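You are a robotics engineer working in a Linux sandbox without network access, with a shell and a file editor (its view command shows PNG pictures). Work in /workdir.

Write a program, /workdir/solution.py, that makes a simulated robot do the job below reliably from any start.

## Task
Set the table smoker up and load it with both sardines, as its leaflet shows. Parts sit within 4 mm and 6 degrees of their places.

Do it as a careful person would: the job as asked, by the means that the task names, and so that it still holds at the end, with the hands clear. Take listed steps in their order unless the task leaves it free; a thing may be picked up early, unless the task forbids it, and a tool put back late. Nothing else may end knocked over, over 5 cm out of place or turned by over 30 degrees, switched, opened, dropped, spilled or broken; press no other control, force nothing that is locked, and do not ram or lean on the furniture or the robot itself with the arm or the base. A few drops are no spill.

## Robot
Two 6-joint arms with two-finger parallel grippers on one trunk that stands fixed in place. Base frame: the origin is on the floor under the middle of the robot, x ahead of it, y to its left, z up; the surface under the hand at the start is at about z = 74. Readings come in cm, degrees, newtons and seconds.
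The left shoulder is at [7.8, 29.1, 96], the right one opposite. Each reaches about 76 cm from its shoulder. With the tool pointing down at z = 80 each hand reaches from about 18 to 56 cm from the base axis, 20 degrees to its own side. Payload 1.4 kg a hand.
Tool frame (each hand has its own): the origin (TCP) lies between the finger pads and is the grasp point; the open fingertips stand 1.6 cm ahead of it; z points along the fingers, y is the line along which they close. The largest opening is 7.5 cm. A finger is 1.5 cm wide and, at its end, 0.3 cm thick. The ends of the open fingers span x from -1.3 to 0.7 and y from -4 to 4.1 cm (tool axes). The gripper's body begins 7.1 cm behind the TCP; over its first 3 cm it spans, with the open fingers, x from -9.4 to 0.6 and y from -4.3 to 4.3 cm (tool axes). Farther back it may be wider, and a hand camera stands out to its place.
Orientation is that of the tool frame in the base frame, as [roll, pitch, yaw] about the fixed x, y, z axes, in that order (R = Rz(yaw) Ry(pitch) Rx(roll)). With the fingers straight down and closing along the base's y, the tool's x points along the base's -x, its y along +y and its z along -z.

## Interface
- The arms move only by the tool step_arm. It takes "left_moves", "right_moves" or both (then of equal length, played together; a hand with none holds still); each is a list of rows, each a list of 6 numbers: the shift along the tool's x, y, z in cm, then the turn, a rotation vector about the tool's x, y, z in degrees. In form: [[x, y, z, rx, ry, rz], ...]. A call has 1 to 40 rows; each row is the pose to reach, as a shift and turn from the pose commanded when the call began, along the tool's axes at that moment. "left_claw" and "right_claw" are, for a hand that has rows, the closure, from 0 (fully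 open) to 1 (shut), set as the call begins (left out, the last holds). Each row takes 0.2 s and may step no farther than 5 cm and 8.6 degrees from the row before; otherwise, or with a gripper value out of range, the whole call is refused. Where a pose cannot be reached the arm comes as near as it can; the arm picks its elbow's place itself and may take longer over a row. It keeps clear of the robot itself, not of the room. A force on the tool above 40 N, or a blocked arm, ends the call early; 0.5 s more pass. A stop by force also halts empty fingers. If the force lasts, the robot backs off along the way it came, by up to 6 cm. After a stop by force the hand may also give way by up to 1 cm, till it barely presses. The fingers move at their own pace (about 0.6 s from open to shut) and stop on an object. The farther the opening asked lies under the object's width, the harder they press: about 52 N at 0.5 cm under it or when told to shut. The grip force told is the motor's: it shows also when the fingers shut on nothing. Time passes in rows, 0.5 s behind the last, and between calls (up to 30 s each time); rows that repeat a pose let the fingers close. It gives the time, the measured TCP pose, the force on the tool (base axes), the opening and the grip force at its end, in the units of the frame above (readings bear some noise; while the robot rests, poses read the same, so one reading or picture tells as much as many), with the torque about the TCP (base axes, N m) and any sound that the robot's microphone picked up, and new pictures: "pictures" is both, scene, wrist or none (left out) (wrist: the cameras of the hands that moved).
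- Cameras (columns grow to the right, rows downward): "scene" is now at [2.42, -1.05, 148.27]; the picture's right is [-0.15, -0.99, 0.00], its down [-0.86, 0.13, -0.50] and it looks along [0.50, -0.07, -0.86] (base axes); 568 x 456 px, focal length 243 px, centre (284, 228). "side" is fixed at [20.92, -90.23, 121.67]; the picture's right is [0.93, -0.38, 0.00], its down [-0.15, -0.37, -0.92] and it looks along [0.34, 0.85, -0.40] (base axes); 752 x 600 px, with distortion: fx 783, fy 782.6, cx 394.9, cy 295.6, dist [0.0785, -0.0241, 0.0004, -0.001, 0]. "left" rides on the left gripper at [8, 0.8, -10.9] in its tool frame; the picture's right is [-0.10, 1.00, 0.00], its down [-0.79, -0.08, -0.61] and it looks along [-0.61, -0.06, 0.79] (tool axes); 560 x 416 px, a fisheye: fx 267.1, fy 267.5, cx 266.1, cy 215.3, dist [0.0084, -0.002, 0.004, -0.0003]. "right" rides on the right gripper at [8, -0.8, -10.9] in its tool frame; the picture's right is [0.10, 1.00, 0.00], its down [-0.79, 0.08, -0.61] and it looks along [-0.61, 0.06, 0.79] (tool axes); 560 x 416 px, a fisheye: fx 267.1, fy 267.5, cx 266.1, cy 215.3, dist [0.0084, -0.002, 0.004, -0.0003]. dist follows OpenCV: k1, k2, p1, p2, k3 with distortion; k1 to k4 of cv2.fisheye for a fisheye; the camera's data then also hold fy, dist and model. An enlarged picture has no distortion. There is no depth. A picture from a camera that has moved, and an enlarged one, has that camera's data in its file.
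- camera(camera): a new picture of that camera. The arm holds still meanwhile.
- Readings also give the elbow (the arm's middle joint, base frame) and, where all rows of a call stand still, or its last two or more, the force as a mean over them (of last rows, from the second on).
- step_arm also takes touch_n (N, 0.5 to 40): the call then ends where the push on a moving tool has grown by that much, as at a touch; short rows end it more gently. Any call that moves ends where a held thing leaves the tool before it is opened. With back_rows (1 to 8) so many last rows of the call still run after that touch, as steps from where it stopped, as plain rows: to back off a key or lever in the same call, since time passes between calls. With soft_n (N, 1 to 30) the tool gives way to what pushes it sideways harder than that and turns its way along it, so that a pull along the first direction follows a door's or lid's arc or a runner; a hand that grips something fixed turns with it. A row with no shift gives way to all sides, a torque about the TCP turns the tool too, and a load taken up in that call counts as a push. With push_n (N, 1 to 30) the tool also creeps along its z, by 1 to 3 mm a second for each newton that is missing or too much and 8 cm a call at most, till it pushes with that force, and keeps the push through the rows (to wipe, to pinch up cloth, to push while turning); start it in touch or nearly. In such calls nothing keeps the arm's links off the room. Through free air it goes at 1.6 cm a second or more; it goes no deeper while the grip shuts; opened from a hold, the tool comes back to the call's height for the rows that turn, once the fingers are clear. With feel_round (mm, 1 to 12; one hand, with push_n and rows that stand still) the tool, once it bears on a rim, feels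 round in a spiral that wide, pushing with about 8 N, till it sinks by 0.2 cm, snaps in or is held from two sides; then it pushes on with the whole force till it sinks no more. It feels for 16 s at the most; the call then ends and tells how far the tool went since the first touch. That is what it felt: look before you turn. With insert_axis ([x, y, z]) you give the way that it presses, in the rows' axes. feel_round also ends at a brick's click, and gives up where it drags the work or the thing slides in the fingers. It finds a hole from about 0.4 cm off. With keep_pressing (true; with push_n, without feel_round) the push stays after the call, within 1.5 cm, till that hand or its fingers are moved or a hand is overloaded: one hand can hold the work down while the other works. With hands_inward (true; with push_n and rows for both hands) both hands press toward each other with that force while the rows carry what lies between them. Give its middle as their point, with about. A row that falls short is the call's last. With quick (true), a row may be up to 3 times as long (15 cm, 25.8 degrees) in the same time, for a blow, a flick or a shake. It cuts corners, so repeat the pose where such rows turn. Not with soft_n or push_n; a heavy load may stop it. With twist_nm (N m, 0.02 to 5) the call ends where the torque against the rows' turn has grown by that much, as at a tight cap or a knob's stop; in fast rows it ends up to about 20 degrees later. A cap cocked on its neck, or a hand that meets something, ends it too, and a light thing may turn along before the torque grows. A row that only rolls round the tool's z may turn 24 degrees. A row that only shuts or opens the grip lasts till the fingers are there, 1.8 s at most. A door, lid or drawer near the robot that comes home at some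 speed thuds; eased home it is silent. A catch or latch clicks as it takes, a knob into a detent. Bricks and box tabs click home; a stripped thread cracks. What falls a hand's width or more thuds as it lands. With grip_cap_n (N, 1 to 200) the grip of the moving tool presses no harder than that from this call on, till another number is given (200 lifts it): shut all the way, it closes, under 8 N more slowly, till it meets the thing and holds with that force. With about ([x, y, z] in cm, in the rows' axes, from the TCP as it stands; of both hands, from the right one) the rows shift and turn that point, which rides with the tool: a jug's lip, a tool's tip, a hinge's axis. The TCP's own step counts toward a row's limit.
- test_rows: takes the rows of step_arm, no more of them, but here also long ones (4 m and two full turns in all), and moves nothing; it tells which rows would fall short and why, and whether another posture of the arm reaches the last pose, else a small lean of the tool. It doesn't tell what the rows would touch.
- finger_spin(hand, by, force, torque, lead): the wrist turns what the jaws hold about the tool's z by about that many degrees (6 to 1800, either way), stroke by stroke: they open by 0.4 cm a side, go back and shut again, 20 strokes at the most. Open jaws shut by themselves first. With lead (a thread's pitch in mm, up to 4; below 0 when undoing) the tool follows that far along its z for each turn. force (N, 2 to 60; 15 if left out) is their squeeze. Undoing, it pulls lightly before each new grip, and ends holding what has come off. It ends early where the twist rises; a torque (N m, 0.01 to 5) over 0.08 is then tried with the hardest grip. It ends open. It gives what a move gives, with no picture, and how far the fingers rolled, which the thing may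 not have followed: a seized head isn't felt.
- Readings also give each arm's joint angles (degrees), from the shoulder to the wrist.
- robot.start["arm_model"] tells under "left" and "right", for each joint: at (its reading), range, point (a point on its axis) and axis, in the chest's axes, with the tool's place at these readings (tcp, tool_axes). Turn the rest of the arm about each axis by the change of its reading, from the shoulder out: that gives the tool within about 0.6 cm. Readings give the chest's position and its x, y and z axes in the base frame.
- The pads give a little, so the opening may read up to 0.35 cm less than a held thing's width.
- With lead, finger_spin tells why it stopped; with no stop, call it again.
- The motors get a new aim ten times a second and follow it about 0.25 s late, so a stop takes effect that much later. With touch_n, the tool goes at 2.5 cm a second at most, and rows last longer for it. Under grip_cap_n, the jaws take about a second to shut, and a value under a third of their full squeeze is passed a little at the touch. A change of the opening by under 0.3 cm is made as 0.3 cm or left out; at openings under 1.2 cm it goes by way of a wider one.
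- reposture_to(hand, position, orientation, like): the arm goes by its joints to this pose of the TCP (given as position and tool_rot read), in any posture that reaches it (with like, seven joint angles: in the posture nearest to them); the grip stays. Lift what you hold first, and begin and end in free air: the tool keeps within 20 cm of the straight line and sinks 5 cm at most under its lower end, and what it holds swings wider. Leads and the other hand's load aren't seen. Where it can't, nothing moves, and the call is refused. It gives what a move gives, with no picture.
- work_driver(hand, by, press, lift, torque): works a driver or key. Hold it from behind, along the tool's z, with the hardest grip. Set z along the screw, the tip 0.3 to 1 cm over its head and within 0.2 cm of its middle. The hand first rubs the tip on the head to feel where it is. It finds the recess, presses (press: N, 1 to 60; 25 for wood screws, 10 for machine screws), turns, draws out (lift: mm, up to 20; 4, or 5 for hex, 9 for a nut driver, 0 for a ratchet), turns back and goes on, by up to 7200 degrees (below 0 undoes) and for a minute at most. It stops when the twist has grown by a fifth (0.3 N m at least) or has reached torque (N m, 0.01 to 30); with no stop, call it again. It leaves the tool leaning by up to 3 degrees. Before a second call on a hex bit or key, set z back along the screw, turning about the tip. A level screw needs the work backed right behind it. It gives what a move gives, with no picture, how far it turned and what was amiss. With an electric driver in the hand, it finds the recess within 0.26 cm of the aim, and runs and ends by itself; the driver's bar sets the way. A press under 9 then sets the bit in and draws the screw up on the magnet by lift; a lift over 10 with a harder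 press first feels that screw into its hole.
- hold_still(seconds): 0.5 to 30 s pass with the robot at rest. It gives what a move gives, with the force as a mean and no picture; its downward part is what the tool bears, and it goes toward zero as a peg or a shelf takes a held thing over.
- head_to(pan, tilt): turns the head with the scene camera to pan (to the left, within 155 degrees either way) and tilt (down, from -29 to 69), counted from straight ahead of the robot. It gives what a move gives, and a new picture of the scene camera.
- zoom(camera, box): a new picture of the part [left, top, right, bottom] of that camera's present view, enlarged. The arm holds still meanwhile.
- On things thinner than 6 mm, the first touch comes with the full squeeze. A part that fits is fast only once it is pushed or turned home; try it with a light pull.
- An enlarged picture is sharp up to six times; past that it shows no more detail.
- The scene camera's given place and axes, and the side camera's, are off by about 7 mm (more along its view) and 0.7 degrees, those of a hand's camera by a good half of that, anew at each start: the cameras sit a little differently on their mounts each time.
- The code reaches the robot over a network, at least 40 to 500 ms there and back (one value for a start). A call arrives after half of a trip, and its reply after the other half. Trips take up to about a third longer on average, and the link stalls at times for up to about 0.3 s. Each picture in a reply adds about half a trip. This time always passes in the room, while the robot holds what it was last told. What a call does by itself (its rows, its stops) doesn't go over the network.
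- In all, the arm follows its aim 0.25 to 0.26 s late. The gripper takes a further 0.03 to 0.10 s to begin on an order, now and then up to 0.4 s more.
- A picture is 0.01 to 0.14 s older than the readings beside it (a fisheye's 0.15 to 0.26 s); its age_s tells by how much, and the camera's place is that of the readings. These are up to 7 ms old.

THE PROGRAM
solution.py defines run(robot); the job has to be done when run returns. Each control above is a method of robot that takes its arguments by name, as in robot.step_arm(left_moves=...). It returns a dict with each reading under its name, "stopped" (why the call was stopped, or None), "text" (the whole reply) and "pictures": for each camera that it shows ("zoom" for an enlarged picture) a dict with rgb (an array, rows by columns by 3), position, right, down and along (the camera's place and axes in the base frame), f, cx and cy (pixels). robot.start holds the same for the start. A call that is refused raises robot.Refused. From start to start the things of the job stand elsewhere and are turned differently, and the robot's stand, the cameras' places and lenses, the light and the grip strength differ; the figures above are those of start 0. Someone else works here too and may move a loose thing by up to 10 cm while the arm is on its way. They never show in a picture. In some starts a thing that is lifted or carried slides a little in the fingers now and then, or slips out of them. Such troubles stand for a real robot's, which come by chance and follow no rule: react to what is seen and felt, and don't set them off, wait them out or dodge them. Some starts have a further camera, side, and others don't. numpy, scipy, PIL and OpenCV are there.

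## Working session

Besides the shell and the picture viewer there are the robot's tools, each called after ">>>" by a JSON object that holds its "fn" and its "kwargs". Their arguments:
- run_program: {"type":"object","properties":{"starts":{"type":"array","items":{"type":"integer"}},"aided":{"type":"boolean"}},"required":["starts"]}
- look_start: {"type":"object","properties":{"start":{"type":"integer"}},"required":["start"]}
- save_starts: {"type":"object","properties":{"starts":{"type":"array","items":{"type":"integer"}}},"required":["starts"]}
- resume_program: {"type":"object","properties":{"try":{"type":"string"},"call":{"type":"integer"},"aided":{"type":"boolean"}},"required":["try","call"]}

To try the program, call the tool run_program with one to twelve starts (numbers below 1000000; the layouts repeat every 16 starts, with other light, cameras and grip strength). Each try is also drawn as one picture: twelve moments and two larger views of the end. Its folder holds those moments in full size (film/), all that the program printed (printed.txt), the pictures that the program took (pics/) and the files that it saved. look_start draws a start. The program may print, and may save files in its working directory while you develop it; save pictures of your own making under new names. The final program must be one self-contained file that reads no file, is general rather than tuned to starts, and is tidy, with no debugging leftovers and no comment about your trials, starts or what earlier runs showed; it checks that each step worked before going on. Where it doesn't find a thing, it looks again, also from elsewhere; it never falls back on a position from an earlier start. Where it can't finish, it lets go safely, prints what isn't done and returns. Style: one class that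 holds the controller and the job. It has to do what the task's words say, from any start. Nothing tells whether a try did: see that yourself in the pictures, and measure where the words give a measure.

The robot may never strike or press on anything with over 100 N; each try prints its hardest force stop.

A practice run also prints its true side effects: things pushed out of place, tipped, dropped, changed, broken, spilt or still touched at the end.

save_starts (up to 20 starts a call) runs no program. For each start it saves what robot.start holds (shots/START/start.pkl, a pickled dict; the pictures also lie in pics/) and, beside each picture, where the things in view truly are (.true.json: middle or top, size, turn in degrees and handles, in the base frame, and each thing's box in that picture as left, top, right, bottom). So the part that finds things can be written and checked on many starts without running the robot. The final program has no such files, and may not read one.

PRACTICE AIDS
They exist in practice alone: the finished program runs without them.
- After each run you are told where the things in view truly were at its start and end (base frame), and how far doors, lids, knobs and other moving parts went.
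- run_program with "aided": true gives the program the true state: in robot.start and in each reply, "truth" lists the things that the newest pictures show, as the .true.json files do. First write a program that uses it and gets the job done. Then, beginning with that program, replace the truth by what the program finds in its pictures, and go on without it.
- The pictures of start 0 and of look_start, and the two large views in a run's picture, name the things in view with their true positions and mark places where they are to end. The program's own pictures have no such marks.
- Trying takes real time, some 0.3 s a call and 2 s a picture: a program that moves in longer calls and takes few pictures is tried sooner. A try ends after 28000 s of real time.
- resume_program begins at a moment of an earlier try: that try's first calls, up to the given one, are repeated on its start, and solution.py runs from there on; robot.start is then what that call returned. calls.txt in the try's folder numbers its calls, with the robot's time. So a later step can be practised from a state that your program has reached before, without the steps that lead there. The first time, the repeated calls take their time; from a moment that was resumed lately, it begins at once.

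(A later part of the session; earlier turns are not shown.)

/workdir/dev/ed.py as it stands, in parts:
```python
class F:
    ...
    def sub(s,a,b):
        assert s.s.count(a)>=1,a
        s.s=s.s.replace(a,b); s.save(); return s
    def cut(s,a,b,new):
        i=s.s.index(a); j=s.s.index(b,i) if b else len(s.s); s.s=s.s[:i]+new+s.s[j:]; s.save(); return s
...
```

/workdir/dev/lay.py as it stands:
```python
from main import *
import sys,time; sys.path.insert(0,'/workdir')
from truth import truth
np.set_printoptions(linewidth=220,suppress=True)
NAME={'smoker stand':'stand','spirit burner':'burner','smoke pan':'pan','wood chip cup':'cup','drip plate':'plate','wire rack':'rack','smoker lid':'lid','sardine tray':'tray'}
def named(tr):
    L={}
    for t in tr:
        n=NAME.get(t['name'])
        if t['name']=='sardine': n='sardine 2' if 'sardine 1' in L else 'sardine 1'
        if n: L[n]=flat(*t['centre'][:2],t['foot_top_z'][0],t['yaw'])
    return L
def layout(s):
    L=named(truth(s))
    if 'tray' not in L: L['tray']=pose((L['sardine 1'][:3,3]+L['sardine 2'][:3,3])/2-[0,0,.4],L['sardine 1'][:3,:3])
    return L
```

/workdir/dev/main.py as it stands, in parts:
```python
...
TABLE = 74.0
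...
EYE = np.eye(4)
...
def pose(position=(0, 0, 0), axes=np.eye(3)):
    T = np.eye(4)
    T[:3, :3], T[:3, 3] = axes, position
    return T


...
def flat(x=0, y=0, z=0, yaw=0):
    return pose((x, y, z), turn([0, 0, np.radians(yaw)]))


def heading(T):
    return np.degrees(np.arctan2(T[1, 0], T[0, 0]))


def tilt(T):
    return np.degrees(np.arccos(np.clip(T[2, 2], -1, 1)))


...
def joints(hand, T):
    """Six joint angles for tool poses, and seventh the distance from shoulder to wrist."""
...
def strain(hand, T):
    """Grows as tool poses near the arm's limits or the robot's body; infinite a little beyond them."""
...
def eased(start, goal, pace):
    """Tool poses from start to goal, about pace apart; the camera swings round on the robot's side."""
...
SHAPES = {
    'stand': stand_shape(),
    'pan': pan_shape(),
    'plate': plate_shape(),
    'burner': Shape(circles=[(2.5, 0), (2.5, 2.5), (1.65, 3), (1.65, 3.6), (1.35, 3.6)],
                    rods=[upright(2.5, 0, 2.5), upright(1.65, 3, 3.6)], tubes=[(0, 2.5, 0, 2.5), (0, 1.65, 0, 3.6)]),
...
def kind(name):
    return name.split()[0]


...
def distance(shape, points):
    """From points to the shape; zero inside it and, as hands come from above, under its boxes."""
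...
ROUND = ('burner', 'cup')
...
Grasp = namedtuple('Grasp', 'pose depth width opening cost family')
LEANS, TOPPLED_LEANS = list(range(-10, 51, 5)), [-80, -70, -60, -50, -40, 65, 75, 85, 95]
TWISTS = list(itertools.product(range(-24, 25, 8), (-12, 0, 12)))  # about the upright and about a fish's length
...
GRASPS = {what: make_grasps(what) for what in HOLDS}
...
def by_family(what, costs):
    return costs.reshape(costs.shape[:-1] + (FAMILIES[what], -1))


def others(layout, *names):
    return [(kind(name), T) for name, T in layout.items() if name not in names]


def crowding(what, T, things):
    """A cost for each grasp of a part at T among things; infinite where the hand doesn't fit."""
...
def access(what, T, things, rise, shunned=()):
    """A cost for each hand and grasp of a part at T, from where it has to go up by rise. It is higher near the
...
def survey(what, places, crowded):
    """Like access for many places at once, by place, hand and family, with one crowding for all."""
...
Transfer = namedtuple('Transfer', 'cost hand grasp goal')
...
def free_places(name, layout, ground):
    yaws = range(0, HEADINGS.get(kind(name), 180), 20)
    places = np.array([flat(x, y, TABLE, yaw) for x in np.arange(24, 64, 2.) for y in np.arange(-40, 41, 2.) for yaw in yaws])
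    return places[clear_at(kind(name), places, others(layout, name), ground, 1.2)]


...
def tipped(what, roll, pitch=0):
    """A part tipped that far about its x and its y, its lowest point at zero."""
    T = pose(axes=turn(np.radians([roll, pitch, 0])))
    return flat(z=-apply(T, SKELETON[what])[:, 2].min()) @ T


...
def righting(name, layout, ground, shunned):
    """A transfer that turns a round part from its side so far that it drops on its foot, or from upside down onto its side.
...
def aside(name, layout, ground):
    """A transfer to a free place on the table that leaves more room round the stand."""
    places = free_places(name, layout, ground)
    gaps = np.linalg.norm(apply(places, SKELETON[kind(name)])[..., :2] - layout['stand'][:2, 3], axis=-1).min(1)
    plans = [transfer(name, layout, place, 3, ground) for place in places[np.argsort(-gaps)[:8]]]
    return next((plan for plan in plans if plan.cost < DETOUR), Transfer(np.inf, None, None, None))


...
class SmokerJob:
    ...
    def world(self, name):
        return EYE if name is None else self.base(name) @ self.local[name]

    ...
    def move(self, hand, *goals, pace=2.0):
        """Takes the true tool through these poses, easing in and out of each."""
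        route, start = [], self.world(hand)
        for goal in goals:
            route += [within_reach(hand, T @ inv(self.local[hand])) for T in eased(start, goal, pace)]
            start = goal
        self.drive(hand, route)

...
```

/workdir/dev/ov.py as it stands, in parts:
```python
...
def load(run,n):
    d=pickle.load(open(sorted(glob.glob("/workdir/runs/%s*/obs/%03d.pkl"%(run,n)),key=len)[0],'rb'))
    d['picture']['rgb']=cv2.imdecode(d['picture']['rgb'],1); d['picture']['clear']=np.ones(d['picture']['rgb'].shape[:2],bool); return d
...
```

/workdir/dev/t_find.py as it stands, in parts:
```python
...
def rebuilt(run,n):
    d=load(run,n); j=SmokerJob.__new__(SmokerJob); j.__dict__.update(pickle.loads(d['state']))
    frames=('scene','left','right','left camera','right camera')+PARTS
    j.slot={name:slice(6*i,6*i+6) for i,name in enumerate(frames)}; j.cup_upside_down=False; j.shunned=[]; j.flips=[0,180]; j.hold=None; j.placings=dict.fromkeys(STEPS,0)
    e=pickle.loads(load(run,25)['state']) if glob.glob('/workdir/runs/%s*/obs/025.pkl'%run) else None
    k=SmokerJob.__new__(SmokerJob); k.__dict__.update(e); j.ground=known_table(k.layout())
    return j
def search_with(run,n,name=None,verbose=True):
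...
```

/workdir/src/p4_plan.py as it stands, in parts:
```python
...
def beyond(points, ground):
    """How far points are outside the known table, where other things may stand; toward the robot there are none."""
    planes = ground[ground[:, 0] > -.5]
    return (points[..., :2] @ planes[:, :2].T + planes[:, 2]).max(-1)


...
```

```bash
cd /workdir; cat dev/t_find.py; cat dev/t_finds.py; cat dev/tr.sh; cat dev/wrapper.py; cat dev/tracer.py
```

```text
"""t_find.py run n [name]: search with the two overviews n, n+1"""
import sys,time,pickle
from ov import *
np.set_printoptions(linewidth=200,suppress=True,precision=1)
def rebuilt(run,n):
    d=load(run,n); j=SmokerJob.__new__(SmokerJob); j.__dict__.update(pickle.loads(d['state']))
    frames=('scene','left','right','left camera','right camera')+PARTS
    j.slot={name:slice(6*i,6*i+6) for i,name in enumerate(frames)}; j.cup_upside_down=False; j.shunned=[]; j.flips=[0,180]; j.hold=None; j.placings=dict.fromkeys(STEPS,0)
    e=pickle.loads(load(run,25)['state']) if glob.glob('/workdir/runs/%s*/obs/025.pkl'%run) else None
    k=SmokerJob.__new__(SmokerJob); k.__dict__.update(e); j.ground=known_table(k.layout())
    return j
def search_with(run,n,name=None,verbose=True):
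    j=rebuilt(run,n); pics=[load(run,n+i)['picture'] for i in (0,1)]
    if name: j.lost.add(name); j.unsure.add(name)
    j.viewpoints=lambda:iter([('scene',list(zip(pics,HALVES)))])
    j.close_up=lambda parts:max(pics,key=lambda p:in_view(p,apply(inv(j.world('scene'))@parts[0][1],SKELETON[kind(parts[0][0])]*1.2)).mean())
    c=j.confirm
    def confirm(name,camera,picture,T,cov,unsure):
        r=c(name,camera,picture,T,cov,unsure)
        if verbose: print('  confirm',name,T[:3,3],'%.0f tilt %.0f'%(heading(T),tilt(T)),r)
        return r
    j.confirm=confirm; lost=set(j.lost); t=time.time()
    try: j.find()
    except RuntimeError as e: print(e)
    for name in lost-j.lost: T=j.world(name); print(run,name,'at',apply(T,[0,0,1.7]),'heading %.0f tilt %.0f'%(heading(T),tilt(T)),'%.0f s'%(time.time()-t))
    return j,pics
if __name__=='__main__':
    j,pics=search_with(sys.argv[1],int(sys.argv[2]),*sys.argv[3:])
    ims=[draw(dict(picture=p,after={n:inv(j.world('scene'))@j.world(n) for n in j.local},opening=j.opening)) for p in pics]
    h=max(i.shape[0] for i in ims); cv2.imwrite('/workdir/v/f_%s.png'%sys.argv[1],np.hstack([np.pad(i,((0,h-i.shape[0]),(0,0),(0,0))) for i in ims])[...,::-1])
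from t_find import *
import re,os,tracer
cases=[]
for p in sorted(sum((glob.glob('/workdir/runs/%s*/trace.txt'%a) for a in ('025','028','030','031')),[])):
    run=p.split('/')[-2]; lines=open(p).read().split('\n')
    for i,l in enumerate(lines):
        if l.startswith('DROP') and 'stand' not in l:
            n=next((int(re.match(r'   #(\d+)',x)[1]) for x in lines[i:] if re.match(r'   #\d+ s',x)),None)
            cases.append((run,n,l[5:].split(' from')[0]))
for run,n,name in cases[int(sys.argv[1])::2]:
    if not os.path.exists('/workdir/runs/%s/obs/%03d.pkl'%(run,n)): continue
    tape=pickle.load(open('/workdir/runs/%s/tape.pkl'%run,'rb'))[0]
    tr=[t for op,a,x in tape if op=='observe' and a[1] in (n,n+1) for t in a[3] or () if tracer.NAME.get(t['name'])==kind(name)]
    print(run,n,name,'true',{(*t['centre'],t['yaw'],t.get('tilt',0)) for t in tr},flush=True)
    search_with(run,n,name)
#!/bin/sh
# tr.sh run level [from-pattern] [lines]; level 0: steps, 1: +steer/lower, 2: +looks/moves, 3: all
case $2 in 0) F='^[A-Z]\|^  !!';; 1) F='^[^ ]\|^ [^ ]\|^  !!\|J\*';; 2) F='^ \{0,3\}[^ ]';; *) F='.';; esac
awk -v p="${3:-FOUND}" 'index($0,p){f=1} f' $(ls -d /workdir/runs/$1* | head -1)/trace.txt | grep "$F" | cut -c1-170 | head -${4:-90}
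import sys; sys.path.insert(0,'/workdir/dev')
from tracer import run
"""development wrapper: logs what main.SmokerJob does into trace.txt and a tape for replay"""
import main, pickle, time, traceback, os, builtins
from main import *
np.set_printoptions(linewidth=220,suppress=True)
NAME={'smoker stand':'stand','spirit burner':'burner','smoke pan':'pan','wood chip cup':'cup','drip plate':'plate','wire rack':'rack','smoker lid':'lid','sardine tray':'tray','sardine':'sardine'}
MID={'stand':3.7,'burner':1.8,'pan':3.9,'cup':1,'plate':1.7,'rack':1.5,'sardine':.8,'lid':1.9,'tray':.45}
def f(a,n=2): return '['+' '.join('%.*f'%(n,v) for v in np.ravel(a)).replace('0.','.') +']' if n==2 and np.abs(a).max()<9.9 else '['+' '.join('%.*f'%(n,v) for v in np.ravel(a))+']'
def six(d): return f(d[:3])+f(np.degrees(d[3:]),1)
def lean(g): return -round(np.degrees(np.arctan2(g.pose[2,0],-g.pose[2,2])))
def centre(s,n): return apply(s.world(n),[0,0,MID[kind(n)]])
def true_of(s,truth,n):
    c=[t for t in truth or () if NAME.get(t['name'])==kind(n)]
    if not c: return None
    t=min(c,key=lambda t:np.linalg.norm(t['centre']-centre(s,n)))
    return t if kind(n)!='sardine' or np.linalg.norm(t['centre']-centre(s,n))<4 else None
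def rel_error(s,truth,a,b):
    """error of a's place relative to b, in b's axes, and of the relative yaw; true relative place"""
    A,B=true_of(s,truth,a),true_of(s,truth,b)
    if not A or not B: return None
    tr=flat(yaw=-B['yaw'])[:3,:3]@(np.array(A['centre'])-B['centre']); e=flat(yaw=-heading(s.world(b)))[:3,:3]@(centre(s,a)-centre(s,b))
    if abs((B['yaw']-heading(s.world(b))+180)%360-180)>90: tr=tr*[-1,-1,1]
    y=((heading(s.world(a))-heading(s.world(b)))-(A['yaw']-B['yaw'])+90)%180-90
    return np.r_[e-tr,y*(kind(a) not in ROUND)],np.r_[tr[:2],tr[2]+MID[kind(b)]-MID[kind(a)]-SEATS[kind(a)].height,((A['yaw']-B['yaw']+90)%180-90)*(kind(a) not in ROUND),A.get('tilt',0)]
class Traced(SmokerJob):
    def __init__(s,robot):
        s.out=open('trace.txt','w'); s.n=0; s.t0=time.time(); s.clock=0; s.moves=[]; s.events=[]; s.truth=None; s.tape=[]; s.jumps=[]; s.inobs=False; s.trims=0; s.depth=0
        main.print=lambda *a:(s.log('TROUBLE',' '.join(map(str,a))[:90]),s.events.append((round(s.clock),' '.join(map(str,a)).replace('hand was stopped: stopped in row','').replace('the ','')[:46])))
        super().__init__(robot)
    def log(s,*a): builtins.print(*a,file=s.out,flush=True)
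    def taped(s,op,*a,fn=None):
        if not s.depth: s.tape.append((op,a,dict(unsure=set(s.unsure),lost=set(s.lost),given_scene=s.given.get('scene'),known=set(s.local),done=list(s.done))))
        s.depth+=1
        try: return fn()
        finally: s.depth-=1
    def note(s,r):
        s.clock=r.get('clock',s.clock); s.reply=r; s.truth=r.get('truth',s.truth)
        odd={k:v for k,v in r.items() if 'reach' in k or 'sound' in k or 'heard' in k or 'micro' in k}
        if odd: s.log('  !!',odd)
        return s.taped('note',{k:v for k,v in r.items() if k not in('pictures','text','truth','arm_model')},fn=lambda:SmokerJob.note(s,r))
    def put(s,name,parent,T,c):
        old=s.relative(parent,name)[0] if name in s.local and name in PARTS and not (parent and name in s.chain(parent)) else None
        s.taped('put',name,parent,T,c,old,fn=lambda:SmokerJob.put(s,name,parent,T,c))
    def lay_flat(s,*a): s.taped('lay_flat',*a,fn=lambda:SmokerJob.lay_flat(s,*a))
    def doubt(s,name,c):
        if s.inobs and np.any(c): s.jumps.append(name)
        s.taped('doubt',name,c,fn=lambda:SmokerJob.doubt(s,name,c))
    def look(s,hand,*focus):
        r=s.robot.camera(camera=hand); s.truth=r.get('truth',s.truth)
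        return s.observe(hand+' camera',r['pictures'][hand],focus)
    def enlarge(s,points):
        z=s.robot.zoom
        class R:
            def zoom(_,**k):
                r=z(**k); s.truth=r.get('truth',s.truth); return r
        keep,s.robot=s.robot,R()
        try: return super().enlarge(points)
        finally: s.robot=keep
    def observe(s,camera,picture,focus):
        s.n+=1; before={n:s.world(n) for n in s.local}; s.jumps=[]; s.inobs=True
        state=pickle.dumps({k:getattr(s,k) for k in('parent','local','given','covariance','opening','unsure','done','lost')})
        sh=s.taped('observe',camera,s.n,focus,s.truth,fn=lambda:SmokerJob.observe(s,camera,picture,focus)); s.inobs=False
        os.makedirs('obs',exist_ok=True)
        pickle.dump(dict(camera=camera,picture={k:(v if k!='rgb' else cv2.imencode('.png',v)[1]) for k,v in picture.items()},focus=focus,state=state,after={n:inv(s.world(camera))@s.world(n) for n in s.local},opening=dict(s.opening)),open('obs/%03d.pkl'%s.n,'wb'))
        h=camera.split()[0]
        txt=' '.join('%s%s%s%.0f'%(n[:3]+n[-1]*(' ' in n),'J'*(n in s.jumps),'*' if n in focus else ' ',100*v*LEAST_SHARE[kind(n)]) for n,v in sh.items() if n in focus or v<.6)
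        mv=' '.join(six(between(inv(before[camera])@before[n],inv(s.world(camera))@s.world(n))) for n in focus[:1] if n in s.local)
        e=rel_error(s,s.truth,*focus[:2]) if len(focus)>=2 and h=='scene' else None
        s.log('   #%d %s %s %s'%(s.n,h[0],txt+' handJ*'*any(x in s.jumps for x in HANDS),mv),'err'+f(e[0][:3])+'%.1f'%e[0][3] if e else '')
        return sh
    def drive(s,hand,route):
        q0=joints(hand,s.given[hand])[:6]
        super().drive(hand,route)
        q1=joints(hand,s.given[hand])[:6]; e=between(forward(hand,route[-1]),s.given[hand])
        s.moves.append(dict(hand=hand,q0=q0,route=np.array(route),q1=q1,aim=joints(hand,s.command[hand])[:6],free=not getattr(s,'low',0),load=[n for n in PARTS if n in s.local and s.parent[n]==hand],sag=s.sag(hand,q1),F=s.reply.get(hand+'_wrist_force'),lag=s.lag[hand].copy()))
        s.log('     drive' if len(route)==3 else '  move',hand[0],len(route),'dq',f(route[-1]-q0,1),'qerr',f(q1-route[-1],1),'err',f(e[:3]),'F',f(s.reply[hand+'_wrist_force'],0))
    def state(s,frame,points,goal):
        m=s.miss(frame,points,goal); return '%s side %.2f z%s'%(f(m.mean(0)[:2]),np.linalg.norm(m[:,:2],axis=1).max(),f([-m[:,2].max(),-m[:,2].min()]))
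    def trim(s,frame,points,goal,w):
        s.trims+=1; r=super().trim(frame,points,goal,w); s.log('      ->',s.state(frame,points,goal),'' if r else 'stall'); return r
    def steer(s,frame,points,goal,watch,a):
        t=s.trims; super().steer(frame,points,goal,watch,a); s.log(' steer',frame,s.trims-t,s.state(frame,points,goal()))
    def lower(s,frame,points,above,level,a):
        t=s.trims; s.low=1
        try: h=super().lower(frame,points,above,level,a)
        finally: s.low=0
        s.log(' lower',frame,'%.1f'%level,s.trims-t,s.state(frame,points,above(level)),'F',f(s.reply[s.holder(frame)+'_wrist_force'],0)); return h
    def relax(s,hand,lag):
        super().relax(hand,lag); s.log(' relax',hand)
    def grip(s,hand,opening,*a):
        super().grip(hand,opening,*a); s.log('  grip',hand,'%.1f'%opening,'->',s.opening[hand],s.reply[hand+'_grip_force'])
    def pick(s,name,hand,grasp):
        s.log('PICK',name,hand,'lean',lean(grasp),f(grasp.pose[:3,3],1),'side %.0f'%heading(s.world(name)@grasp.pose),'t=%.0f'%s.clock)
        return super().pick(name,hand,grasp)
    def seat(s,place,far):
        goal=s.world(SEATS[kind(s.hold.name)].support)@place
        s.log('SEAT',s.hold.name,'far' if far else 'NEAR',f(goal[:3,3],1),'strain %.1f'%strain(s.hold.hand,goal@inv(s.local[s.hold.name])))
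        if not hasattr(s,'drops'): s.drops=eval(open('/workdir/dev/drops').read()) if os.path.exists('/workdir/dev/drops') else {}
        if s.drops.get(s.hold.name):
            name,hand=s.hold[:2]; G=goal@flat(*s.drops[name].pop(0))@inv(s.local[name])
            s.travel(hand,flat(z=2)@G); s.watch_load(SEATS[kind(name)].support); s.move(hand,G); s.watch_load(SEATS[kind(name)].support); s.move(hand,G)
            s.grip(hand,s.opening[hand]+1.2); s.drop(); raise RuntimeError('test drop')
        if not far: s.events.append((round(s.clock),'reseat '+s.hold.name))
        return super().seat(place,far)
    def put_down(s,goal):
        s.log('PUT',s.hold.name,f(goal[:3,3],1),'%.0f'%heading(goal)); s.events.append((round(s.clock),'put '+s.hold.name))
        return super().put_down(goal)
    def drag(s,name,lane):
        a=inv(s.world('pan'))@s.world(name); super().drag(name,lane); r=True
        if r:
            b=inv(s.world('pan'))@s.world(name); s.log('DRAGGED',f(a[:3,3],1),'%.0f'%heading(a),'->',f(b[:3,3],1),'%.0f'%heading(b)); s.events.append((round(s.clock),'drag'))
        return r
    def drop(s):
        z=s.world(s.hold.name)[2,3]; super().drop(); s.log('DROP',s.hold.name,'from %.1f'%z,f(s.world(s.hold.name)[:3,3],1))
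    def arrange(s):
        a=s.world('stand'); r=super().arrange()
        if r: s.log('ARRANGED',f(a[:2,3],1),'%.0f'%heading(a),'->',f(s.world('stand')[:2,3],1),'%.0f'%heading(s.world('stand')))
        return r
    def to_do(s):
        r=super().to_do()
        return [] if os.path.exists('/workdir/dev/limit') and len(s.done)>=int(open('/workdir/dev/limit').read()) and not s.lost else r
    def take_stock(s):
        super().take_stock()
        bad=[]
        for n in PARTS:
            t=true_of(s,s.truth,n)
            if t and np.linalg.norm((centre(s,n)-t['centre'])[:2])>2.5: bad.append(n)
        if bad: s.log('WRONG',bad)
    def seated(s,name):
        r=super().seated(name); e=rel_error(s,s.truth,name,SEATS[kind(name)].support)
        if (name in s.done)!=r or (not r and s.offset(name)[0]<3): s.log('SEATED' if r else 'UNSEATED',name,f(s.offset(name)),'true '+f(e[1],1)+' err'+f(e[0]) if e else '')
        return r
    def find(s):
        names=[n for n in PARTS if n in s.lost]
        try: super().find()
        finally: s.log('FOUND',' '.join('%s%s%.0f'%(n[:3],f(s.world(n)[:2,3],0),heading(s.world(n))) for n in names if n not in s.lost),'missing',s.lost or '')
def run(robot):
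    for h in HANDS:
        if h not in robot.start.setdefault('pictures',{}): robot.start['pictures'][h]=robot.camera(camera=h)['pictures'][h]
    j=Traced(robot)
    if os.path.exists('/workdir/dev/inject.pkl'):
        for k,v in pickle.loads(pickle.load(open('/workdir/dev/inject.pkl','rb'))['state']).items():
            if k in('parent','local','covariance','unsure','done','lost'): setattr(j,k,v)
    try: j.run()
    except Exception:
        j.log(traceback.format_exc()); print(traceback.format_exc()[-400:])
    j.log('END')
    pickle.dump(j.moves,open('moves.pkl','wb')); pickle.dump((j.tape,{h:j.given[h+' camera'] for h in HANDS}),open('tape.pkl','wb'))
    print('done',len(j.done),'looks',j.n,'real %.0f'%(time.time()-j.t0),j.events)
```

```bash
cd /workdir; cp -r src src_bak11; cat dev/ed.py dev/mk.sh; cat > dev/_e.py <<'EOF'
from ed import F
f=F(2)
f.sub('''def distance(shape, points):
    """From points to the shape; zero inside it and, as hands come from above, under its boxes."""''','''def distance(shape, points, upright):
    """From points to the shape; zero inside it and, as hands come from above, under the boxes of an upright one."""''')
f.sub('''        low[2] = -np.inf
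''','''        low[2] -= 20 * upright
''')
f.sub("distance(SHAPES[what], local[near]))","distance(SHAPES[what], local[near], tilt(T) < TOPPLED))")
f=F(1)
f.sub("TABLE = 74.0\n","TABLE = 74.0\nTOPPLED = 60  # the tilt from which on a part no longer counts as upright\n")
EOF
cd dev; python3 _e.py; grep -n "> 60" ../src/*.py
```

```text
class F:
    def __init__(s,n): import glob; s.p=glob.glob('/workdir/src/p%d_*.py'%n)[0] if isinstance(n,int) else n; s.s=open(s.p).read()
    def sub(s,a,b):
        assert s.s.count(a)>=1,a
        s.s=s.s.replace(a,b); s.save(); return s
    def cut(s,a,b,new):
        i=s.s.index(a); j=s.s.index(b,i) if b else len(s.s); s.s=s.s[:i]+new+s.s[j:]; s.save(); return s
    def save(s): open(s.p,'w').write(s.s)
#!/bin/sh
cd /workdir/src; cat p?_*.py > /workdir/dev/main.py
../src/p4_plan.py:231:    axis, lying = T[:3, 2], tilt(T) > 60
../src/p4_plan.py:241:    for slant, cost in ((25, 1.2), (42, 2.1), (90, 4.5)) if tilt(layout[name]) > 60 else ((80, 0), (0, 4.5)):
../src/p5_job.py:188:        if suspects and found.count > 60:
../src/p5_job.py:202:        return found.share if found.count > 60 else None
../src/p5_job.py:207:            on_side = tilt(self.world('cup')) > 60
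../src/p5_job.py:738:        if what in ROUND and tilt(layout[name]) > 60 or name == 'cup' and self.cup_upside_down:
```

```bash
cd /workdir/dev; cat > _e.py <<'EOF'
from ed import F
f=F(4)
f.sub("tilt(T) > 60","tilt(T) > TOPPLED")
f.sub('''((-4.6, 2.3, .8), (-1.2, 2.8, 0), (4.2, 1.5, .8))],
''','''((-4.6, 2.3, .8), (-1.2, 2.8, 0), (4.2, 1.5, .8))],
    'plate overturned': [((x, y), -1.9, (90, 270), .27, 2, 1.9, 0) for x in (-7.52, 7.52) for y in (-4.3, 4.3)],
''')
f.sub('''    leans, twists = LEANS + TOPPLED_LEANS * (what in ROUND), TWISTS if what == 'sardine askew' else [(0, 0)]
''','''    leans, twists = LEANS + TOPPLED_LEANS * (what in ROUND), TWISTS if what == 'sardine askew' else [(0, 0)]
    leans, over = (range(-60, 61, 5), np.diag([1., -1, -1, 1])) if what == 'plate overturned' else (leans, EYE)
''')
f.sub("Grasp(pose((*place[:2], tips - lowest), axes), depth","Grasp(over @ pose((*place[:2], tips - lowest), axes), depth")
f.sub('''    what, things = kind(name), others(layout, name)
    pick, place =''','''    what, things = handled_as(name, layout), others(layout, name)
    pick, place =''')
f.sub('''def transfer(name''','''def handled_as(name, layout):
    return 'plate overturned' if name == 'plate' and tilt(layout[name]) > TOPPLED else kind(name)


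def transfer(name''')
f=F(5)
f.sub("tilt(self.world('cup')) > 60","tilt(self.world('cup')) > TOPPLED")
EOF
python3 _e.py; sh mk.sh; cat > t_flip.py <<'EOF'
from t_find import *
j,pics=search_with('031_start78',110)
layout=j.layout(); what='plate overturned'
pickle.dump((layout,j.ground),open('/tmp/flip.pkl','wb'))
EOF
OMP_NUM_THREADS=1 python3 t_flip.py; cat > t_flip2.py <<'EOF'
from main import *
import pickle,time
np.set_printoptions(linewidth=200,suppress=True,precision=1)
layout,ground=pickle.load(open('/tmp/flip.pkl','rb')); what='plate overturned'; name='plate'
spots=free_places(name,layout,ground); print(len(spots))
pick=by_family(what,access(what,layout[name],others(layout,name),3)).min(-1)
keys=[(round(g.pose[0,3]),round(g.pose[1,3]),round(np.degrees(np.arctan2(-g.pose[1,2]*np.sign(g.pose[1,3]),g.pose[2,2]))),round(g.pose[1,0]*np.sign(g.pose[1,3]))) for g in GRASPS[what][::2]]
for slant,up in ((50,0),(58,0),(58,1.5),(50,2),(180,0)):
    t=time.time()
    places=np.vstack([spots@flat(z=up,yaw=yaw)@tipped('plate',slant) for yaw in (0,180)])
    there=survey(what,places,crowding(what,flat(z=TABLE+up)@tipped('plate',slant),[]))
    best=there.min(0); print(slant,up,'best total',(best+pick).min(),'%.1f s'%(time.time()-t))
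    if slant<180:
      for h in (0,1):
        print('  ',h,[(keys[f],round(best[h,f],1),round(pick[h,f],1)) for f in np.argsort(best[h]+np.minimum(pick[h],50))[:4]])
EOF
OMP_NUM_THREADS=1 python3 t_flip2.py
```

```text
  confirm plate [47.4 -7.4 88.3] 73 tilt 1 False
  confirm plate [ 53.7 -32.8  77.1] 24 tilt 177 True
031_start78 plate at [ 53.7 -32.8  75.4] heading 24 tilt 177 36 s
89
50 0 best total inf 0.0 s
   0 [((-8, 5, 55, -1), np.float64(2.6), np.float64(inf)), ((-8, -5, 55, -1), np.float64(2.6), np.float64(inf)), ((-8, -5, 60, -1), np.float64(2.7), np.float64(inf)), ((-8, 5, 60, -1), np.float64(2.7), np.float64(inf))]
   1 [((-8, 5, 55, -1), np.float64(2.6), np.float64(inf)), ((-8, -5, 55, -1), np.float64(2.6), np.float64(inf)), ((-8, -5, 60, -1), np.float64(2.7), np.float64(inf)), ((-8, 5, 60, -1), np.float64(2.7), np.float64(inf))]
58 0 best total 2.6910316618799364 0.0 s
   0 [((-8, 5, 55, 1), np.float64(1.3), np.float64(inf)), ((-8, -5, 55, 1), np.float64(1.3), np.float64(inf)), ((-8, 5, 50, 1), np.float64(1.4), np.float64(inf)), ((-8, -5, 50, 1), np.float64(1.4), np.float64(inf))]
   1 [((-8, -5, 50, 1), np.float64(1.7), np.float64(0.9)), ((-8, -5, 55, 1), np.float64(1.4), np.float64(inf)), ((-8, 5, 55, 1), np.float64(1.4), np.float64(inf)), ((-8, -5, 60, 1), np.float64(1.4), np.float64(inf))]
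58 1.5 best total 2.5216522071563174 0.0 s
   0 [((-8, -5, 50, 1), np.float64(1.2), np.float64(inf)), ((-8, 5, 50, 1), np.float64(1.3), np.float64(inf)), ((-8, 5, 55, 1), np.float64(1.3), np.float64(inf)), ((-8, -5, 55, 1), np.float64(1.3), np.float64(inf))]
   1 [((-8, -5, 50, 1), np.float64(1.6), np.float64(0.9)), ((-8, -5, 45, 1), np.float64(2.1), np.float64(0.7)), ((-8, 5, 55, 1), np.float64(1.4), np.float64(inf)), ((-8, -5, 60, 1), np.float64(1.4), np.float64(inf))]
50 2 best total 4.233869408418771 0.0 s
   0 [((-8, 5, 60, 1), np.float64(1.6), np.float64(inf)), ((-8, -5, 60, 1), np.float64(1.6), np.float64(inf)), ((-8, 5, 55, 1), np.float64(1.7), np.float64(inf)), ((-8, -5, 55, 1), np.float64(2.0), np.float64(inf))]
   1 [((-8, -5, 50, 1), np.float64(3.3), np.float64(0.9)), ((-8, 5, 60, 1), np.float64(1.8), np.float64(inf)), ((-8, 5, 55, 1), np.float64(1.8), np.float64(inf)), ((-8, -5, 60, 1), np.float64(1.9), np.float64(inf))]
180 0 best total 0.0 0.1 s
```

```bash
cd /workdir/dev; cat > _e.py <<'EOF'
from ed import F
f=F(4)
f.cut('def righting(','def aside(','''def righting(name, layout, ground, shunned):
    """A transfer that turns a toppled part so far that it drops on its foot, or an upturned cup onto its side.
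    Where that can't be done, it lays the part as it is where it can."""
    what, held, spots = kind(name), handled_as(name, layout), free_places(name, layout, ground)
    pick = by_family(held, access(held, layout[name], others(layout, name), 3)).min(-1)
    slants = {58: 1, 180: 4.5} if what == 'plate' else {25: 1.2, 42: 2.1, 90: 4.5} if tilt(layout[name]) > TOPPLED else {80: 0, 0: 4.5}
    plans, onward = [Transfer(np.inf, None, None, None)], np.inf
    for slant, cost in slants.items():
        stance = flat(y=-2.5 * (slant == 58)) @ tipped(what, slant)
        places = np.vstack([spots @ flat(yaw=yaw) @ stance for yaw in range(0, 360, 30 if what in ROUND else 180)])
        there = survey(held, places, crowding(held, flat(z=TABLE) @ stance, []))
        rest = cost + np.where(slant % 90, 0, (there + onward).min((1, 2))) + .04 * np.abs(places[:, 0, 3] - 40)
        onward = np.minimum(onward, cost + there.min(0))
        for index in np.argsort((there + pick).min((1, 2)) + rest)[:240:10 if what in ROUND else 4]:
            plan = transfer(name, layout, places[index], 3, ground, shunned)
            plans.append(plan._replace(cost=plan.cost + rest[index]))
    return min(plans, key=lambda plan: plan.cost)


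''')
f=F(5)
f.sub("if what in ROUND and tilt(layout[name]) > 60 or name","if what in (*ROUND, 'plate') and tilt(layout[name]) > TOPPLED or name")
f.sub('''        self.move(hand, flat(z=2.5) @ self.world(hand), flat(z=5.5) @ self.world(hand), pace=1.2)
''','''        away = -self.world(hand)[:3, 2] if grasp.pose[2, 2] > .3 else np.array([0, 0, 1])  # from under a part, straight back
        self.move(hand, *(pose(way * away) @ self.world(hand) for way in (2.5, 5.5)), pace=1.2)
''')
EOF
python3 _e.py; sh mk.sh; cat > t_flip2.py <<'EOF'
from main import *
import pickle,time
np.set_printoptions(linewidth=200,suppress=True,precision=1)
layout,ground=pickle.load(open('/tmp/flip.pkl','rb')); name='plate'
def show(layout):
    t=time.time(); p=righting(name,layout,ground,[])
    if p.cost==np.inf: print('none'); return
    a,b=layout[name]@p.grasp.pose,p.goal@p.grasp.pose
    route=np.array(eased(flat(z=8)@a,flat(z=4)@b,2))
    print('%.1f'%p.cost,p.hand,p.goal[:3,3],'tilt %.0f'%tilt(p.goal),joints(p.hand,a),joints(p.hand,b),'max strain %.1f'%strain(p.hand,route).max(),'%.1f s'%(time.time()-t))
    return p
show(layout)
rng=np.random.default_rng(0); spots=free_places(name,layout,ground)
for k in range(14):
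    T=spots[rng.integers(len(spots))]@tipped('plate',rng.choice([170,180,190]))
    print(T[:2,3],round(heading(T)),end=' ')
    p=show({**layout,name:T})
    if p and tilt(p.goal)>100: print('     then',end=' '); show({**layout,name:p.goal})
EOF
OMP_NUM_THREADS=1 python3 t_flip2.py; cat t_top3.py
```

```text
3.9 right [ 42.9 -21.7  78.2] tilt 58 [ 13.2  37.7 115.9  14.3 -51.2  73.   32.4] [-17.5  42.2 143.4 -13.3  71.8  98.1  22. ] max strain 0.8 7.8 s
[54. 18.] 20 6.0 left [52.9 18.3 78.2] tilt 58 [  0.5  36.2 121.8  -3.5 -50.5  58.3  30.4] [-39.2  69.7  69.   79.   60.4  48.3  45.7] max strain 0.8 6.9 s
[52. 20.] 20 8.2 left [50.  22.  77.4] tilt 180 [-13.   37.3 106.   28.3 -12.5  56.1  35.8] [-19.5  53.3  74.6  47.7   2.5 -29.4  44.5] max strain 0.0 7.2 s
     then 3.9 left [52.  19.5 78.2] tilt 58 [ -6.3  26.8 146.  -41.6  12.4 -10.6  20.9] [ 13.   64.9  84.   65.8 -67.9 -53.2  42.2] max strain 0.4 6.7 s
[52. 14.] 20 8.2 left [ 38.  -22.   77.4] tilt 180 [-14.1  33.7 117.1   7.7 -28.3  50.4  32. ] [-57.   59.3  63.5  41.6 -19.7  50.2  46.8] max strain 0.1 7.3 s
     then 3.8 right [ 38.9 -19.7  78.2] tilt 58 [ -9.   14.6 156.1  -3.5  48.8 -73.1  16.7] [-17.4  50.  116.2   5.8  71.8  98.3  32.3] max strain 0.8 7.3 s
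[ 46. -26.] 160 7.8 right [ 40.  -22.   77.4] tilt 180 [  2.2  25.5 127.   19.7  18.5 -66.5  28.4] [ 17.   18.2 135.8  19.9   8.  -52.6  25. ] max strain 0.0 7.0 s
     then 3.8 right [ 38.9 -19.7  78.2] tilt 58 [ -8.2  17.3 151.7  -2.7  48.6 -71.9  18.6] [-17.4  50.  116.2   5.8  71.8  98.3  32.3] max strain 0.8 8.6 s
[50. 18.] 80 3.9 right [ 38.9 -19.7  78.2] tilt 58 [ 55.5  62.9  60.5  34.  -40.   57.2  47.4] [-14.9  36.3 155.7 -23.8  66.5 102.8  16.8] max strain 0.9 8.5 s
[ 54. -28.] 40 3.8 right [ 42.9 -21.7  78.2] tilt 58 [ 12.4  30.2 124.    1.  -38.8  53.5  29.5] [-17.   37.9 144.   -8.8  66.8  97.5  21.7] max strain 0.4 8.8 s
[52. 20.] 0 8.2 left [ 36.  -20.   77.4] tilt 180 [ -8.3  38.1 102.   37.6 -14.8  81.4  37.1] [-57.1  60.7  59.4  55.3 -14.3  72.3  47.6] max strain 0.2 8.3 s
     then 3.9 right [ 42.9 -21.7  78.2] tilt 58 [-12.8  23.2 144.4 -16.1  43.  -51.4  21.6] [-17.5  42.2 143.4 -13.3  71.8  98.1  22. ] max strain 0.8 10.1 s
[56. 18.] 100 4.2 right [ 42.9 -21.7  78.2] tilt 58 [ 45.1  64.4  60.3  16.  -24.   26.4  47.4] [-17.   37.9 144.   -8.8  66.8  97.5  21.7] max strain inf 8.4 s
[ 54. -28.] 20 8.0 right [ 40.  -22.   77.4] tilt 180 [-1.1 43.3 94.4 42.2 -0.  68.9 39.4] [  7.8  44.3  92.7  43.1   0.  -62.2  39.9] max strain 0.0 7.6 s
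     then 3.8 right [ 38.9 -19.7  78.2] tilt 58 [ -8.2  17.3 151.7  -2.7  48.6 -71.9  18.6] [-17.4  50.  116.2   5.8  71.8  98.3  32.3] max strain 0.8 8.5 s
[52. 20.] 120 4.0 right [ 38.9 -19.7  78.2] tilt 58 [43.9 61.  68.1  6.8 -9.8 10.  45.9] [-14.9  36.3 155.7 -23.8  66.5 102.8  16.8] max strain 2.6 7.7 s
[52. 12.] 0 4.3 left [52.9 22.3 78.2] tilt 58 [ -6.9  39.3 105.   28.9 -44.6  80.3  36.1] [-34.8  63.   82.7  65.5  62.9  55.9  42.6] max strain 0.2 8.8 s
[ 54. -26.] 0 4.6 right [ 38.9 -19.7  78.2] tilt 58 [ -11.2   46.4   89.6   53.2   39.1 -104.4   40.7] [-17.4  50.  116.2   5.8  71.8  98.3  32.3] max strain inf 8.2 s
[52. 16.] 120 4.0 right [ 38.9 -19.7  78.2] tilt 58 [ 56.2  67.1  55.4  15.6 -18.2  19.2  48.3] [-17.1  47.1 116.4   9.7  66.8  97.4  32.3] max strain inf 8.6 s
[52. 20.] 120 8.2 left [ 38.  -22.   77.4] tilt 180 [-27.9  50.2  85.6  23.8  29.1 -52.6  41.8] [-57.   59.3  63.5  41.6 -19.7  50.2  46.8] max strain 0.1 8.3 s
     then 3.8 right [ 38.9 -19.7  78.2] tilt 58 [ -9.   14.6 156.1  -3.5  48.8 -73.1  16.7] [-17.4  50.  116.2   5.8  71.8  98.3  32.3] max strain 0.8 9.3 s
from lay import *
def lean(T): return -round(np.degrees(np.arctan2(T[2,0],-T[2,2])))
for s in map(int,sys.argv[1:]):
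    L=layout(s); g=known_table(L)
    txt='%d (%.0f %.0f)'%(s,*L['cup'][:2,3]); t=time.time()
    for i in range(5):
        was=tilt(L['cup'])
        p=righting('cup',L,g,())
        if p.cost==np.inf: txt+=' INF'; break
        txt+=' | %.1f %s %d>%d at %.0f %.0f slant %.0f'%(p.cost,p.hand[0],lean(L['cup']@p.grasp.pose),lean(p.goal@p.grasp.pose),*p.goal[:2,3],tilt(p.goal))
        L['cup']=p.goal
        if was<60 and tilt(p.goal)>60:
            z=p.goal[:3,2]; L['cup']=flat(*p.goal[:2,3],TABLE,np.degrees(np.arctan2(z[1],z[0])))@tipped('cup',90)@CUP_OVER
        if was>60 and tilt(p.goal)<60: break
    print(txt,'%.0fs'%(time.time()-t),flush=True)
```

```bash
cd /workdir/dev; sh tr.sh 031_start68 2 "SEAT plate" 60 | cut -c1-150; OMP_NUM_THREADS=1 python3 t_find.py 031_start68 187 plate
```

```text
SEAT plate far [45.1 -7.9 80.7] strain 0.0
  move r 34 dq [25.7 -20.4 5.5 22.3 -9.7 39.3] qerr [0.1 0.0 -0.1 0.5 0.2 -0.0] err [-.20 -.01 .01] F [8 4 1]
   #151 r pla*83 pan*81 sta*71 [.00 -.00 .00][-0.0 -0.0 -0.0] 
   #152 s pan*88 sta*77 pla*81 [.02 -.03 .01][-0.2 -0.1 -0.0] err[.01 .17 .14]-1.5
  move r 4 dq [-0.4 -2.2 6.3 -4.0 1.6 -0.5] qerr [-0.0 -0.3 0.3 -0.2 -0.1 -0.0] err [.01 -.05 .08] F [6 4 0]
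   #153 r pla*83 pan*86 sta*70 [.00 -.00 -.00][-0.0 -0.0 0.0] 
   #154 s pan*84 sta*78 pla*82 [.01 -.02 .00][-0.1 -0.1 -0.0] err[.10 .11 .14]-0.7
   #155 r pla*82 pan*84 sta*71 [.00 -.00 -.00][-0.0 -0.0 0.0] 
   #156 s pan*84 sta*79 pla*80 [.02 -.01 -.00][-0.0 -0.1 0.0] err[.11 .13 .09]-0.9
 steer plate 1 [-.09 -.01] side 0.11 z[.08 .14]
 lower plate 6.5 8 [-.17 -.07] side 0.20 z[.03 .31] F [-1 -2 3]
   #157 r plaJ*74 pan*86 sta*73 [.04 -.24 -.46][9.9 0.8 0.4] 
   #158 s pan*81 sta*79 plaJ*86 handJ* [-.02 .00 -.34][-1.6 -0.7 -0.0] err[-.06 .32 .43]-0.7
  move r 9 dq [0.0 0.6 -6.9 6.3 -0.0 0.0] qerr [-0.1 0.3 0.0 0.1 0.1 0.0] err [.01 -.09 -.22] F [-10 -5 -6]
   #159 r pla*87 pan*81 sta*71 [-.00 -.05 .19][-1.3 -0.3 0.2] 
   #160 s pan*82 sta*79 pla*82 [.00 -.00 -.01][0.0 -0.0 0.0] err[-.03 .14 .19]-1.1
   #161 r plaJ*87 pan*84 sta*72 [.02 -.45 .39][-1.5 -0.1 -0.1] 
   #162 s pan*81 sta*79 pla*82 [.02 -.05 .02][-0.2 -0.1 -0.1] err[.03 .20 .11]-0.9
   #163 r pla*87 pan*82 sta*66 [.00 -.01 .00][-0.0 -0.0 0.0] 
   #164 s pan*81 sta*78 pla*86 [.01 -.02 .00][-0.1 -0.1 -0.1] err[.05 .19 .04]-0.5
   #165 r pla*86 pan*86 sta*73 [.00 -.01 -.01][-0.0 -0.0 0.0] 
   #166 s pan*80 sta*79 pla*85 [.01 -.03 .00][-0.1 -0.1 -0.0] err[.01 .18 .01]-0.7
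 steer plate 6 [.09 .06] side 0.16 z[-.00 .06]
 lower plate 6.5 5 [-.36 -.21] side 0.44 z[.03 .15] F [2 1 3]
   #167 r plaJ*85 pan*85 sta*72 [.07 -.20 -.46][7.9 0.7 0.7] 
   #168 s pan*81 sta*78 plaJ*86 handJ* [.06 -.09 -.28][-1.5 -1.2 -0.2] err[-.06 .22 .30]-0.7
  move r 9 dq [0.0 -0.1 -5.6 5.7 -0.0 0.0] qerr [-0.1 -0.0 0.2 1.0 -0.0 -0.1] err [-.39 -.31 -.14] F [-0 -0 -4]
   #169 r pla*83 pan*82 staJ*72 [.02 -.06 .13][-0.6 -0.1 0.3] 
   #170 s pan*79 sta*76 pla*88 [.02 -.02 .02][-0.2 -0.1 -0.1] err[-.08 .24 .06]-0.9
   #171 r pla*87 pan*85 [.00 -.03 .00][-0.4 -0.1 0.0] 
   #172 s pan*86 sta*78 pla*92 [.04 .01 -.01][-0.1 -0.0 0.2] err[-.02 .10 .08]-0.9
 steer plate 3 [-.09 -.08] side 0.12 z[-.21 .21]
 lower plate 6.5 4 [-.16 .10] side 0.24 z[.07 .21] F [-2 -3 1]
   #173 r plaJ*82 pan*83 sta*72 [.03 -.14 -.63][10.8 1.0 0.2] 
   #174 s pan*80 sta*75 plaJ*87 handJ* [.04 -.07 -.26][-1.3 -0.3 0.4] err[-.01 .21 .24]-0.4
  move r 9 dq [0.0 -0.6 -5.1 5.7 -0.0 0.0] qerr [-0.1 0.2 -0.4 1.0 -0.1 0.1] err [-.12 -.21 -.01] F [-0 -1 -4]
   #175 r pla*69 pan*84 [-.01 -.10 .08][-0.5 -0.4 -0.1] 
   #176 s pan*83 sta*78 plaJ*83 handJ* [-.03 -.07 -.25][-0.6 -0.0 -0.0] err[-.03 .23 .28]-0.3
   #177 r pla*82 pan*77 [.01 -.11 .10][-0.9 -0.1 0.1] 
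   #178 s pan*84 sta*75 pla*88 [-.02 -.02 .00][-0.1 0.0 -0.1] err[-.01 .17 -.01]-1.1
 steer plate 2 [-.10 .12] side 0.18 z[-.20 .02]
 lower plate 6.5 6 [-.12 -.12] side 0.19 z[-.22 -.14] F [-0 -1 2]
   #179 r plaJ*85 pan*73 [.03 .09 -.77][12.6 0.7 0.8] 
   #180 s pan*83 sta*75 pla*77 [-.00 -.05 .02][-0.3 0.1 0.0] err[-.00 .08 -.05]-0.2
  move r 10 dq [0.0 -1.5 -5.3 6.7 -0.0 0.0] qerr [-0.1 0.1 -0.1 0.6 0.1 -0.1] err [-.10 -.21 -.13] F [-1 -1 -5]
   #181 r plaJ*83 pan*83 [-.01 .04 -.05][-0.2 0.1 -0.2] 
   #182 s pan*82 sta*79 pla*93 [-.03 -.05 .01][-0.2 0.1 0.1] err[-.07 .11 .11]-0.3
   #183 r pla*89 pan*87 [-.00 .01 -.01][-0.1 0.0 -0.1] 
   #184 s pan*81 sta*71 [.00 .00 -.00][-0.0 -0.0 0.0] err[-.07 .12 .07]-1.3
 steer plate 2 [.09 .04] side 0.15 z[-.07 .22]
 lower plate 6.5 6 [.19 -.18] side 0.29 z[-.84 -.20] F [-1 -1 1]
   #185 r pla*6 pan*89 [.00 .00 .00][0.0 -0.0 0.0] 
TROUBLE the plate is not in the hand as it was
DROP plate from 86.0 [44.6 -7.7 86.0]
 relax right
  grip right 5.0 -> 5.03 0.1
  move r 12 dq [0.0 -3.7 -8.0 11.7 -0.0 0.0] qerr [-0.1 0.3 0.2 0.9 0.3 -0.0] err [-.30 -.29 -.55] F [0 -1 -3]
   #186 r pla*51 [-.01 -.06 .09][0.4 -0.1 -0.1] 
TROUBLE the right hand was stopped: stopped in row 4 (right hand): the held thing left the tool; t
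  move r 22 dq [-58.2 -14.4 6.4 43.0 45.5 -61.9] qerr [0.4 0.2 0.5 -0.3 0.1 0.3] err [-.08 .21 -.30] F [-4 2 -3]
  confirm plate [42.6 -8.4 89.1] 71 tilt 4 False
  confirm plate [40.1 -7.7 86.9] 72 tilt 4 False
  confirm plate [37.5 -7.  87.5] 69 tilt 59 True
031_start68 plate at [38.9 -7.5 88.2] heading 69 tilt 59 38 s
```

```bash
cd /workdir/dev; cat > _t.py <<'EOF'
from t_find import *
for run,n in (('031_start68',187),('028_start67',156)):
    j=rebuilt(run,n); print(run,{k:j.world(k)[:3,3] for k in j.layout()})
    print([ (p,round(float(beyond(np.array([*p,0]),j.ground)),1)) for p in ((63,-7),(60,-7),(58,0),(66,0))])
EOF
python3 _t.py; grep -h "sardine" ../runs/030_start67/trace.txt | head; ls ../runs/030_start67 ../runs/030_start67/obs | head -30; cat ../runs/028_start67/*.true.json 2>/dev/null | head -c 600; ls ../shots | head -3
```

```text
031_start68 {'stand': array([44.9, -7.7, 74.1]), 'pan': array([45.2, -7.9, 80.4]), 'lid': array([39.6, 21.2, 73.9]), 'plate': array([44.6, -7.7, 86. ]), 'burner': array([44.8, -7.8, 74.7]), 'tray': array([31.8,  0.4, 74. ]), 'sardine 1': array([34.5,  0.2, 74.4]), 'sardine 2': array([28.9,  0.5, 74.4]), 'rack': array([ 32.4, -30.7,  73.9]), 'cup': array([45.3, -7.8, 80.7])}
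[((63, -7), -4.4), ((60, -7), -7.4), ((58, 0), -9.6), ((66, 0), -1.6)]
028_start67 {'stand': array([45.7, -4.5, 74. ]), 'pan': array([45.9, -4.5, 80.2]), 'lid': array([34.6, 29.4, 74. ]), 'plate': array([45.7, -4.5, 80.6]), 'burner': array([45.8, -4.5, 74.6]), 'tray': array([31.3, -1.9, 73.8]), 'sardine 1': array([48.1, -4. , 83.8]), 'sardine 2': array([33.9, -2.5, 74.4]), 'rack': array([45.7, -4.4, 84.3]), 'cup': array([45.9, -4.5, 80.6])}
[((63, -7), 1.9), ((60, -7), -1.1), ((58, 0), -3.2), ((66, 0), 4.8)]
PICK sardine 1 left lean 25 [4.5 -0.2 2.1] side 91 t=1275
DROP sardine 1 from 85.4 [43.4 -4.4 84.0]
PICK sardine 1 right lean 10 [-4.7 0.0 1.8] side -82 t=1324
UNSEATED sardine 1 [.25 .00 5.75 3.24] true [-0.1 2.6 -0.1 2.0 167.0] err[.03 .08 .09 1.24]
PICK sardine 1 right lean 10 [-1.3 0.0 1.8] side -90 t=1390
SEAT sardine 1 NEAR [43.0 -4.0 84.7] strain 0.0
 steer sardine 1 2 [.09 -.11] side 0.17 z[-.12 .01]
 lower sardine 1 0.1 4 [.02 .03] side 0.04 z[-.17 -.07] F [-6 -4 0]
SEATED sardine 1 [.21 .01 5.25 .53] true [-0.1 2.7 -0.1 -1.0 167.0] err[-.02 .07 .08 1.53]
PICK sardine 2 left lean 10 [-1.3 0.0 1.8] side 81 t=1452
../runs/030_start67:
calls.txt
film
film.png
moves.pkl
obs
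pics
printed.txt
solution.py
tape.pkl
trace.txt

../runs/030_start67/obs:
001.pkl
002.pkl
003.pkl
004.pkl
005.pkl
006.pkl
007.pkl
008.pkl
009.pkl
010.pkl
011.pkl
012.pkl
013.pkl
014.pkl
015.pkl
016.pkl
017.pkl
0
1
10
```

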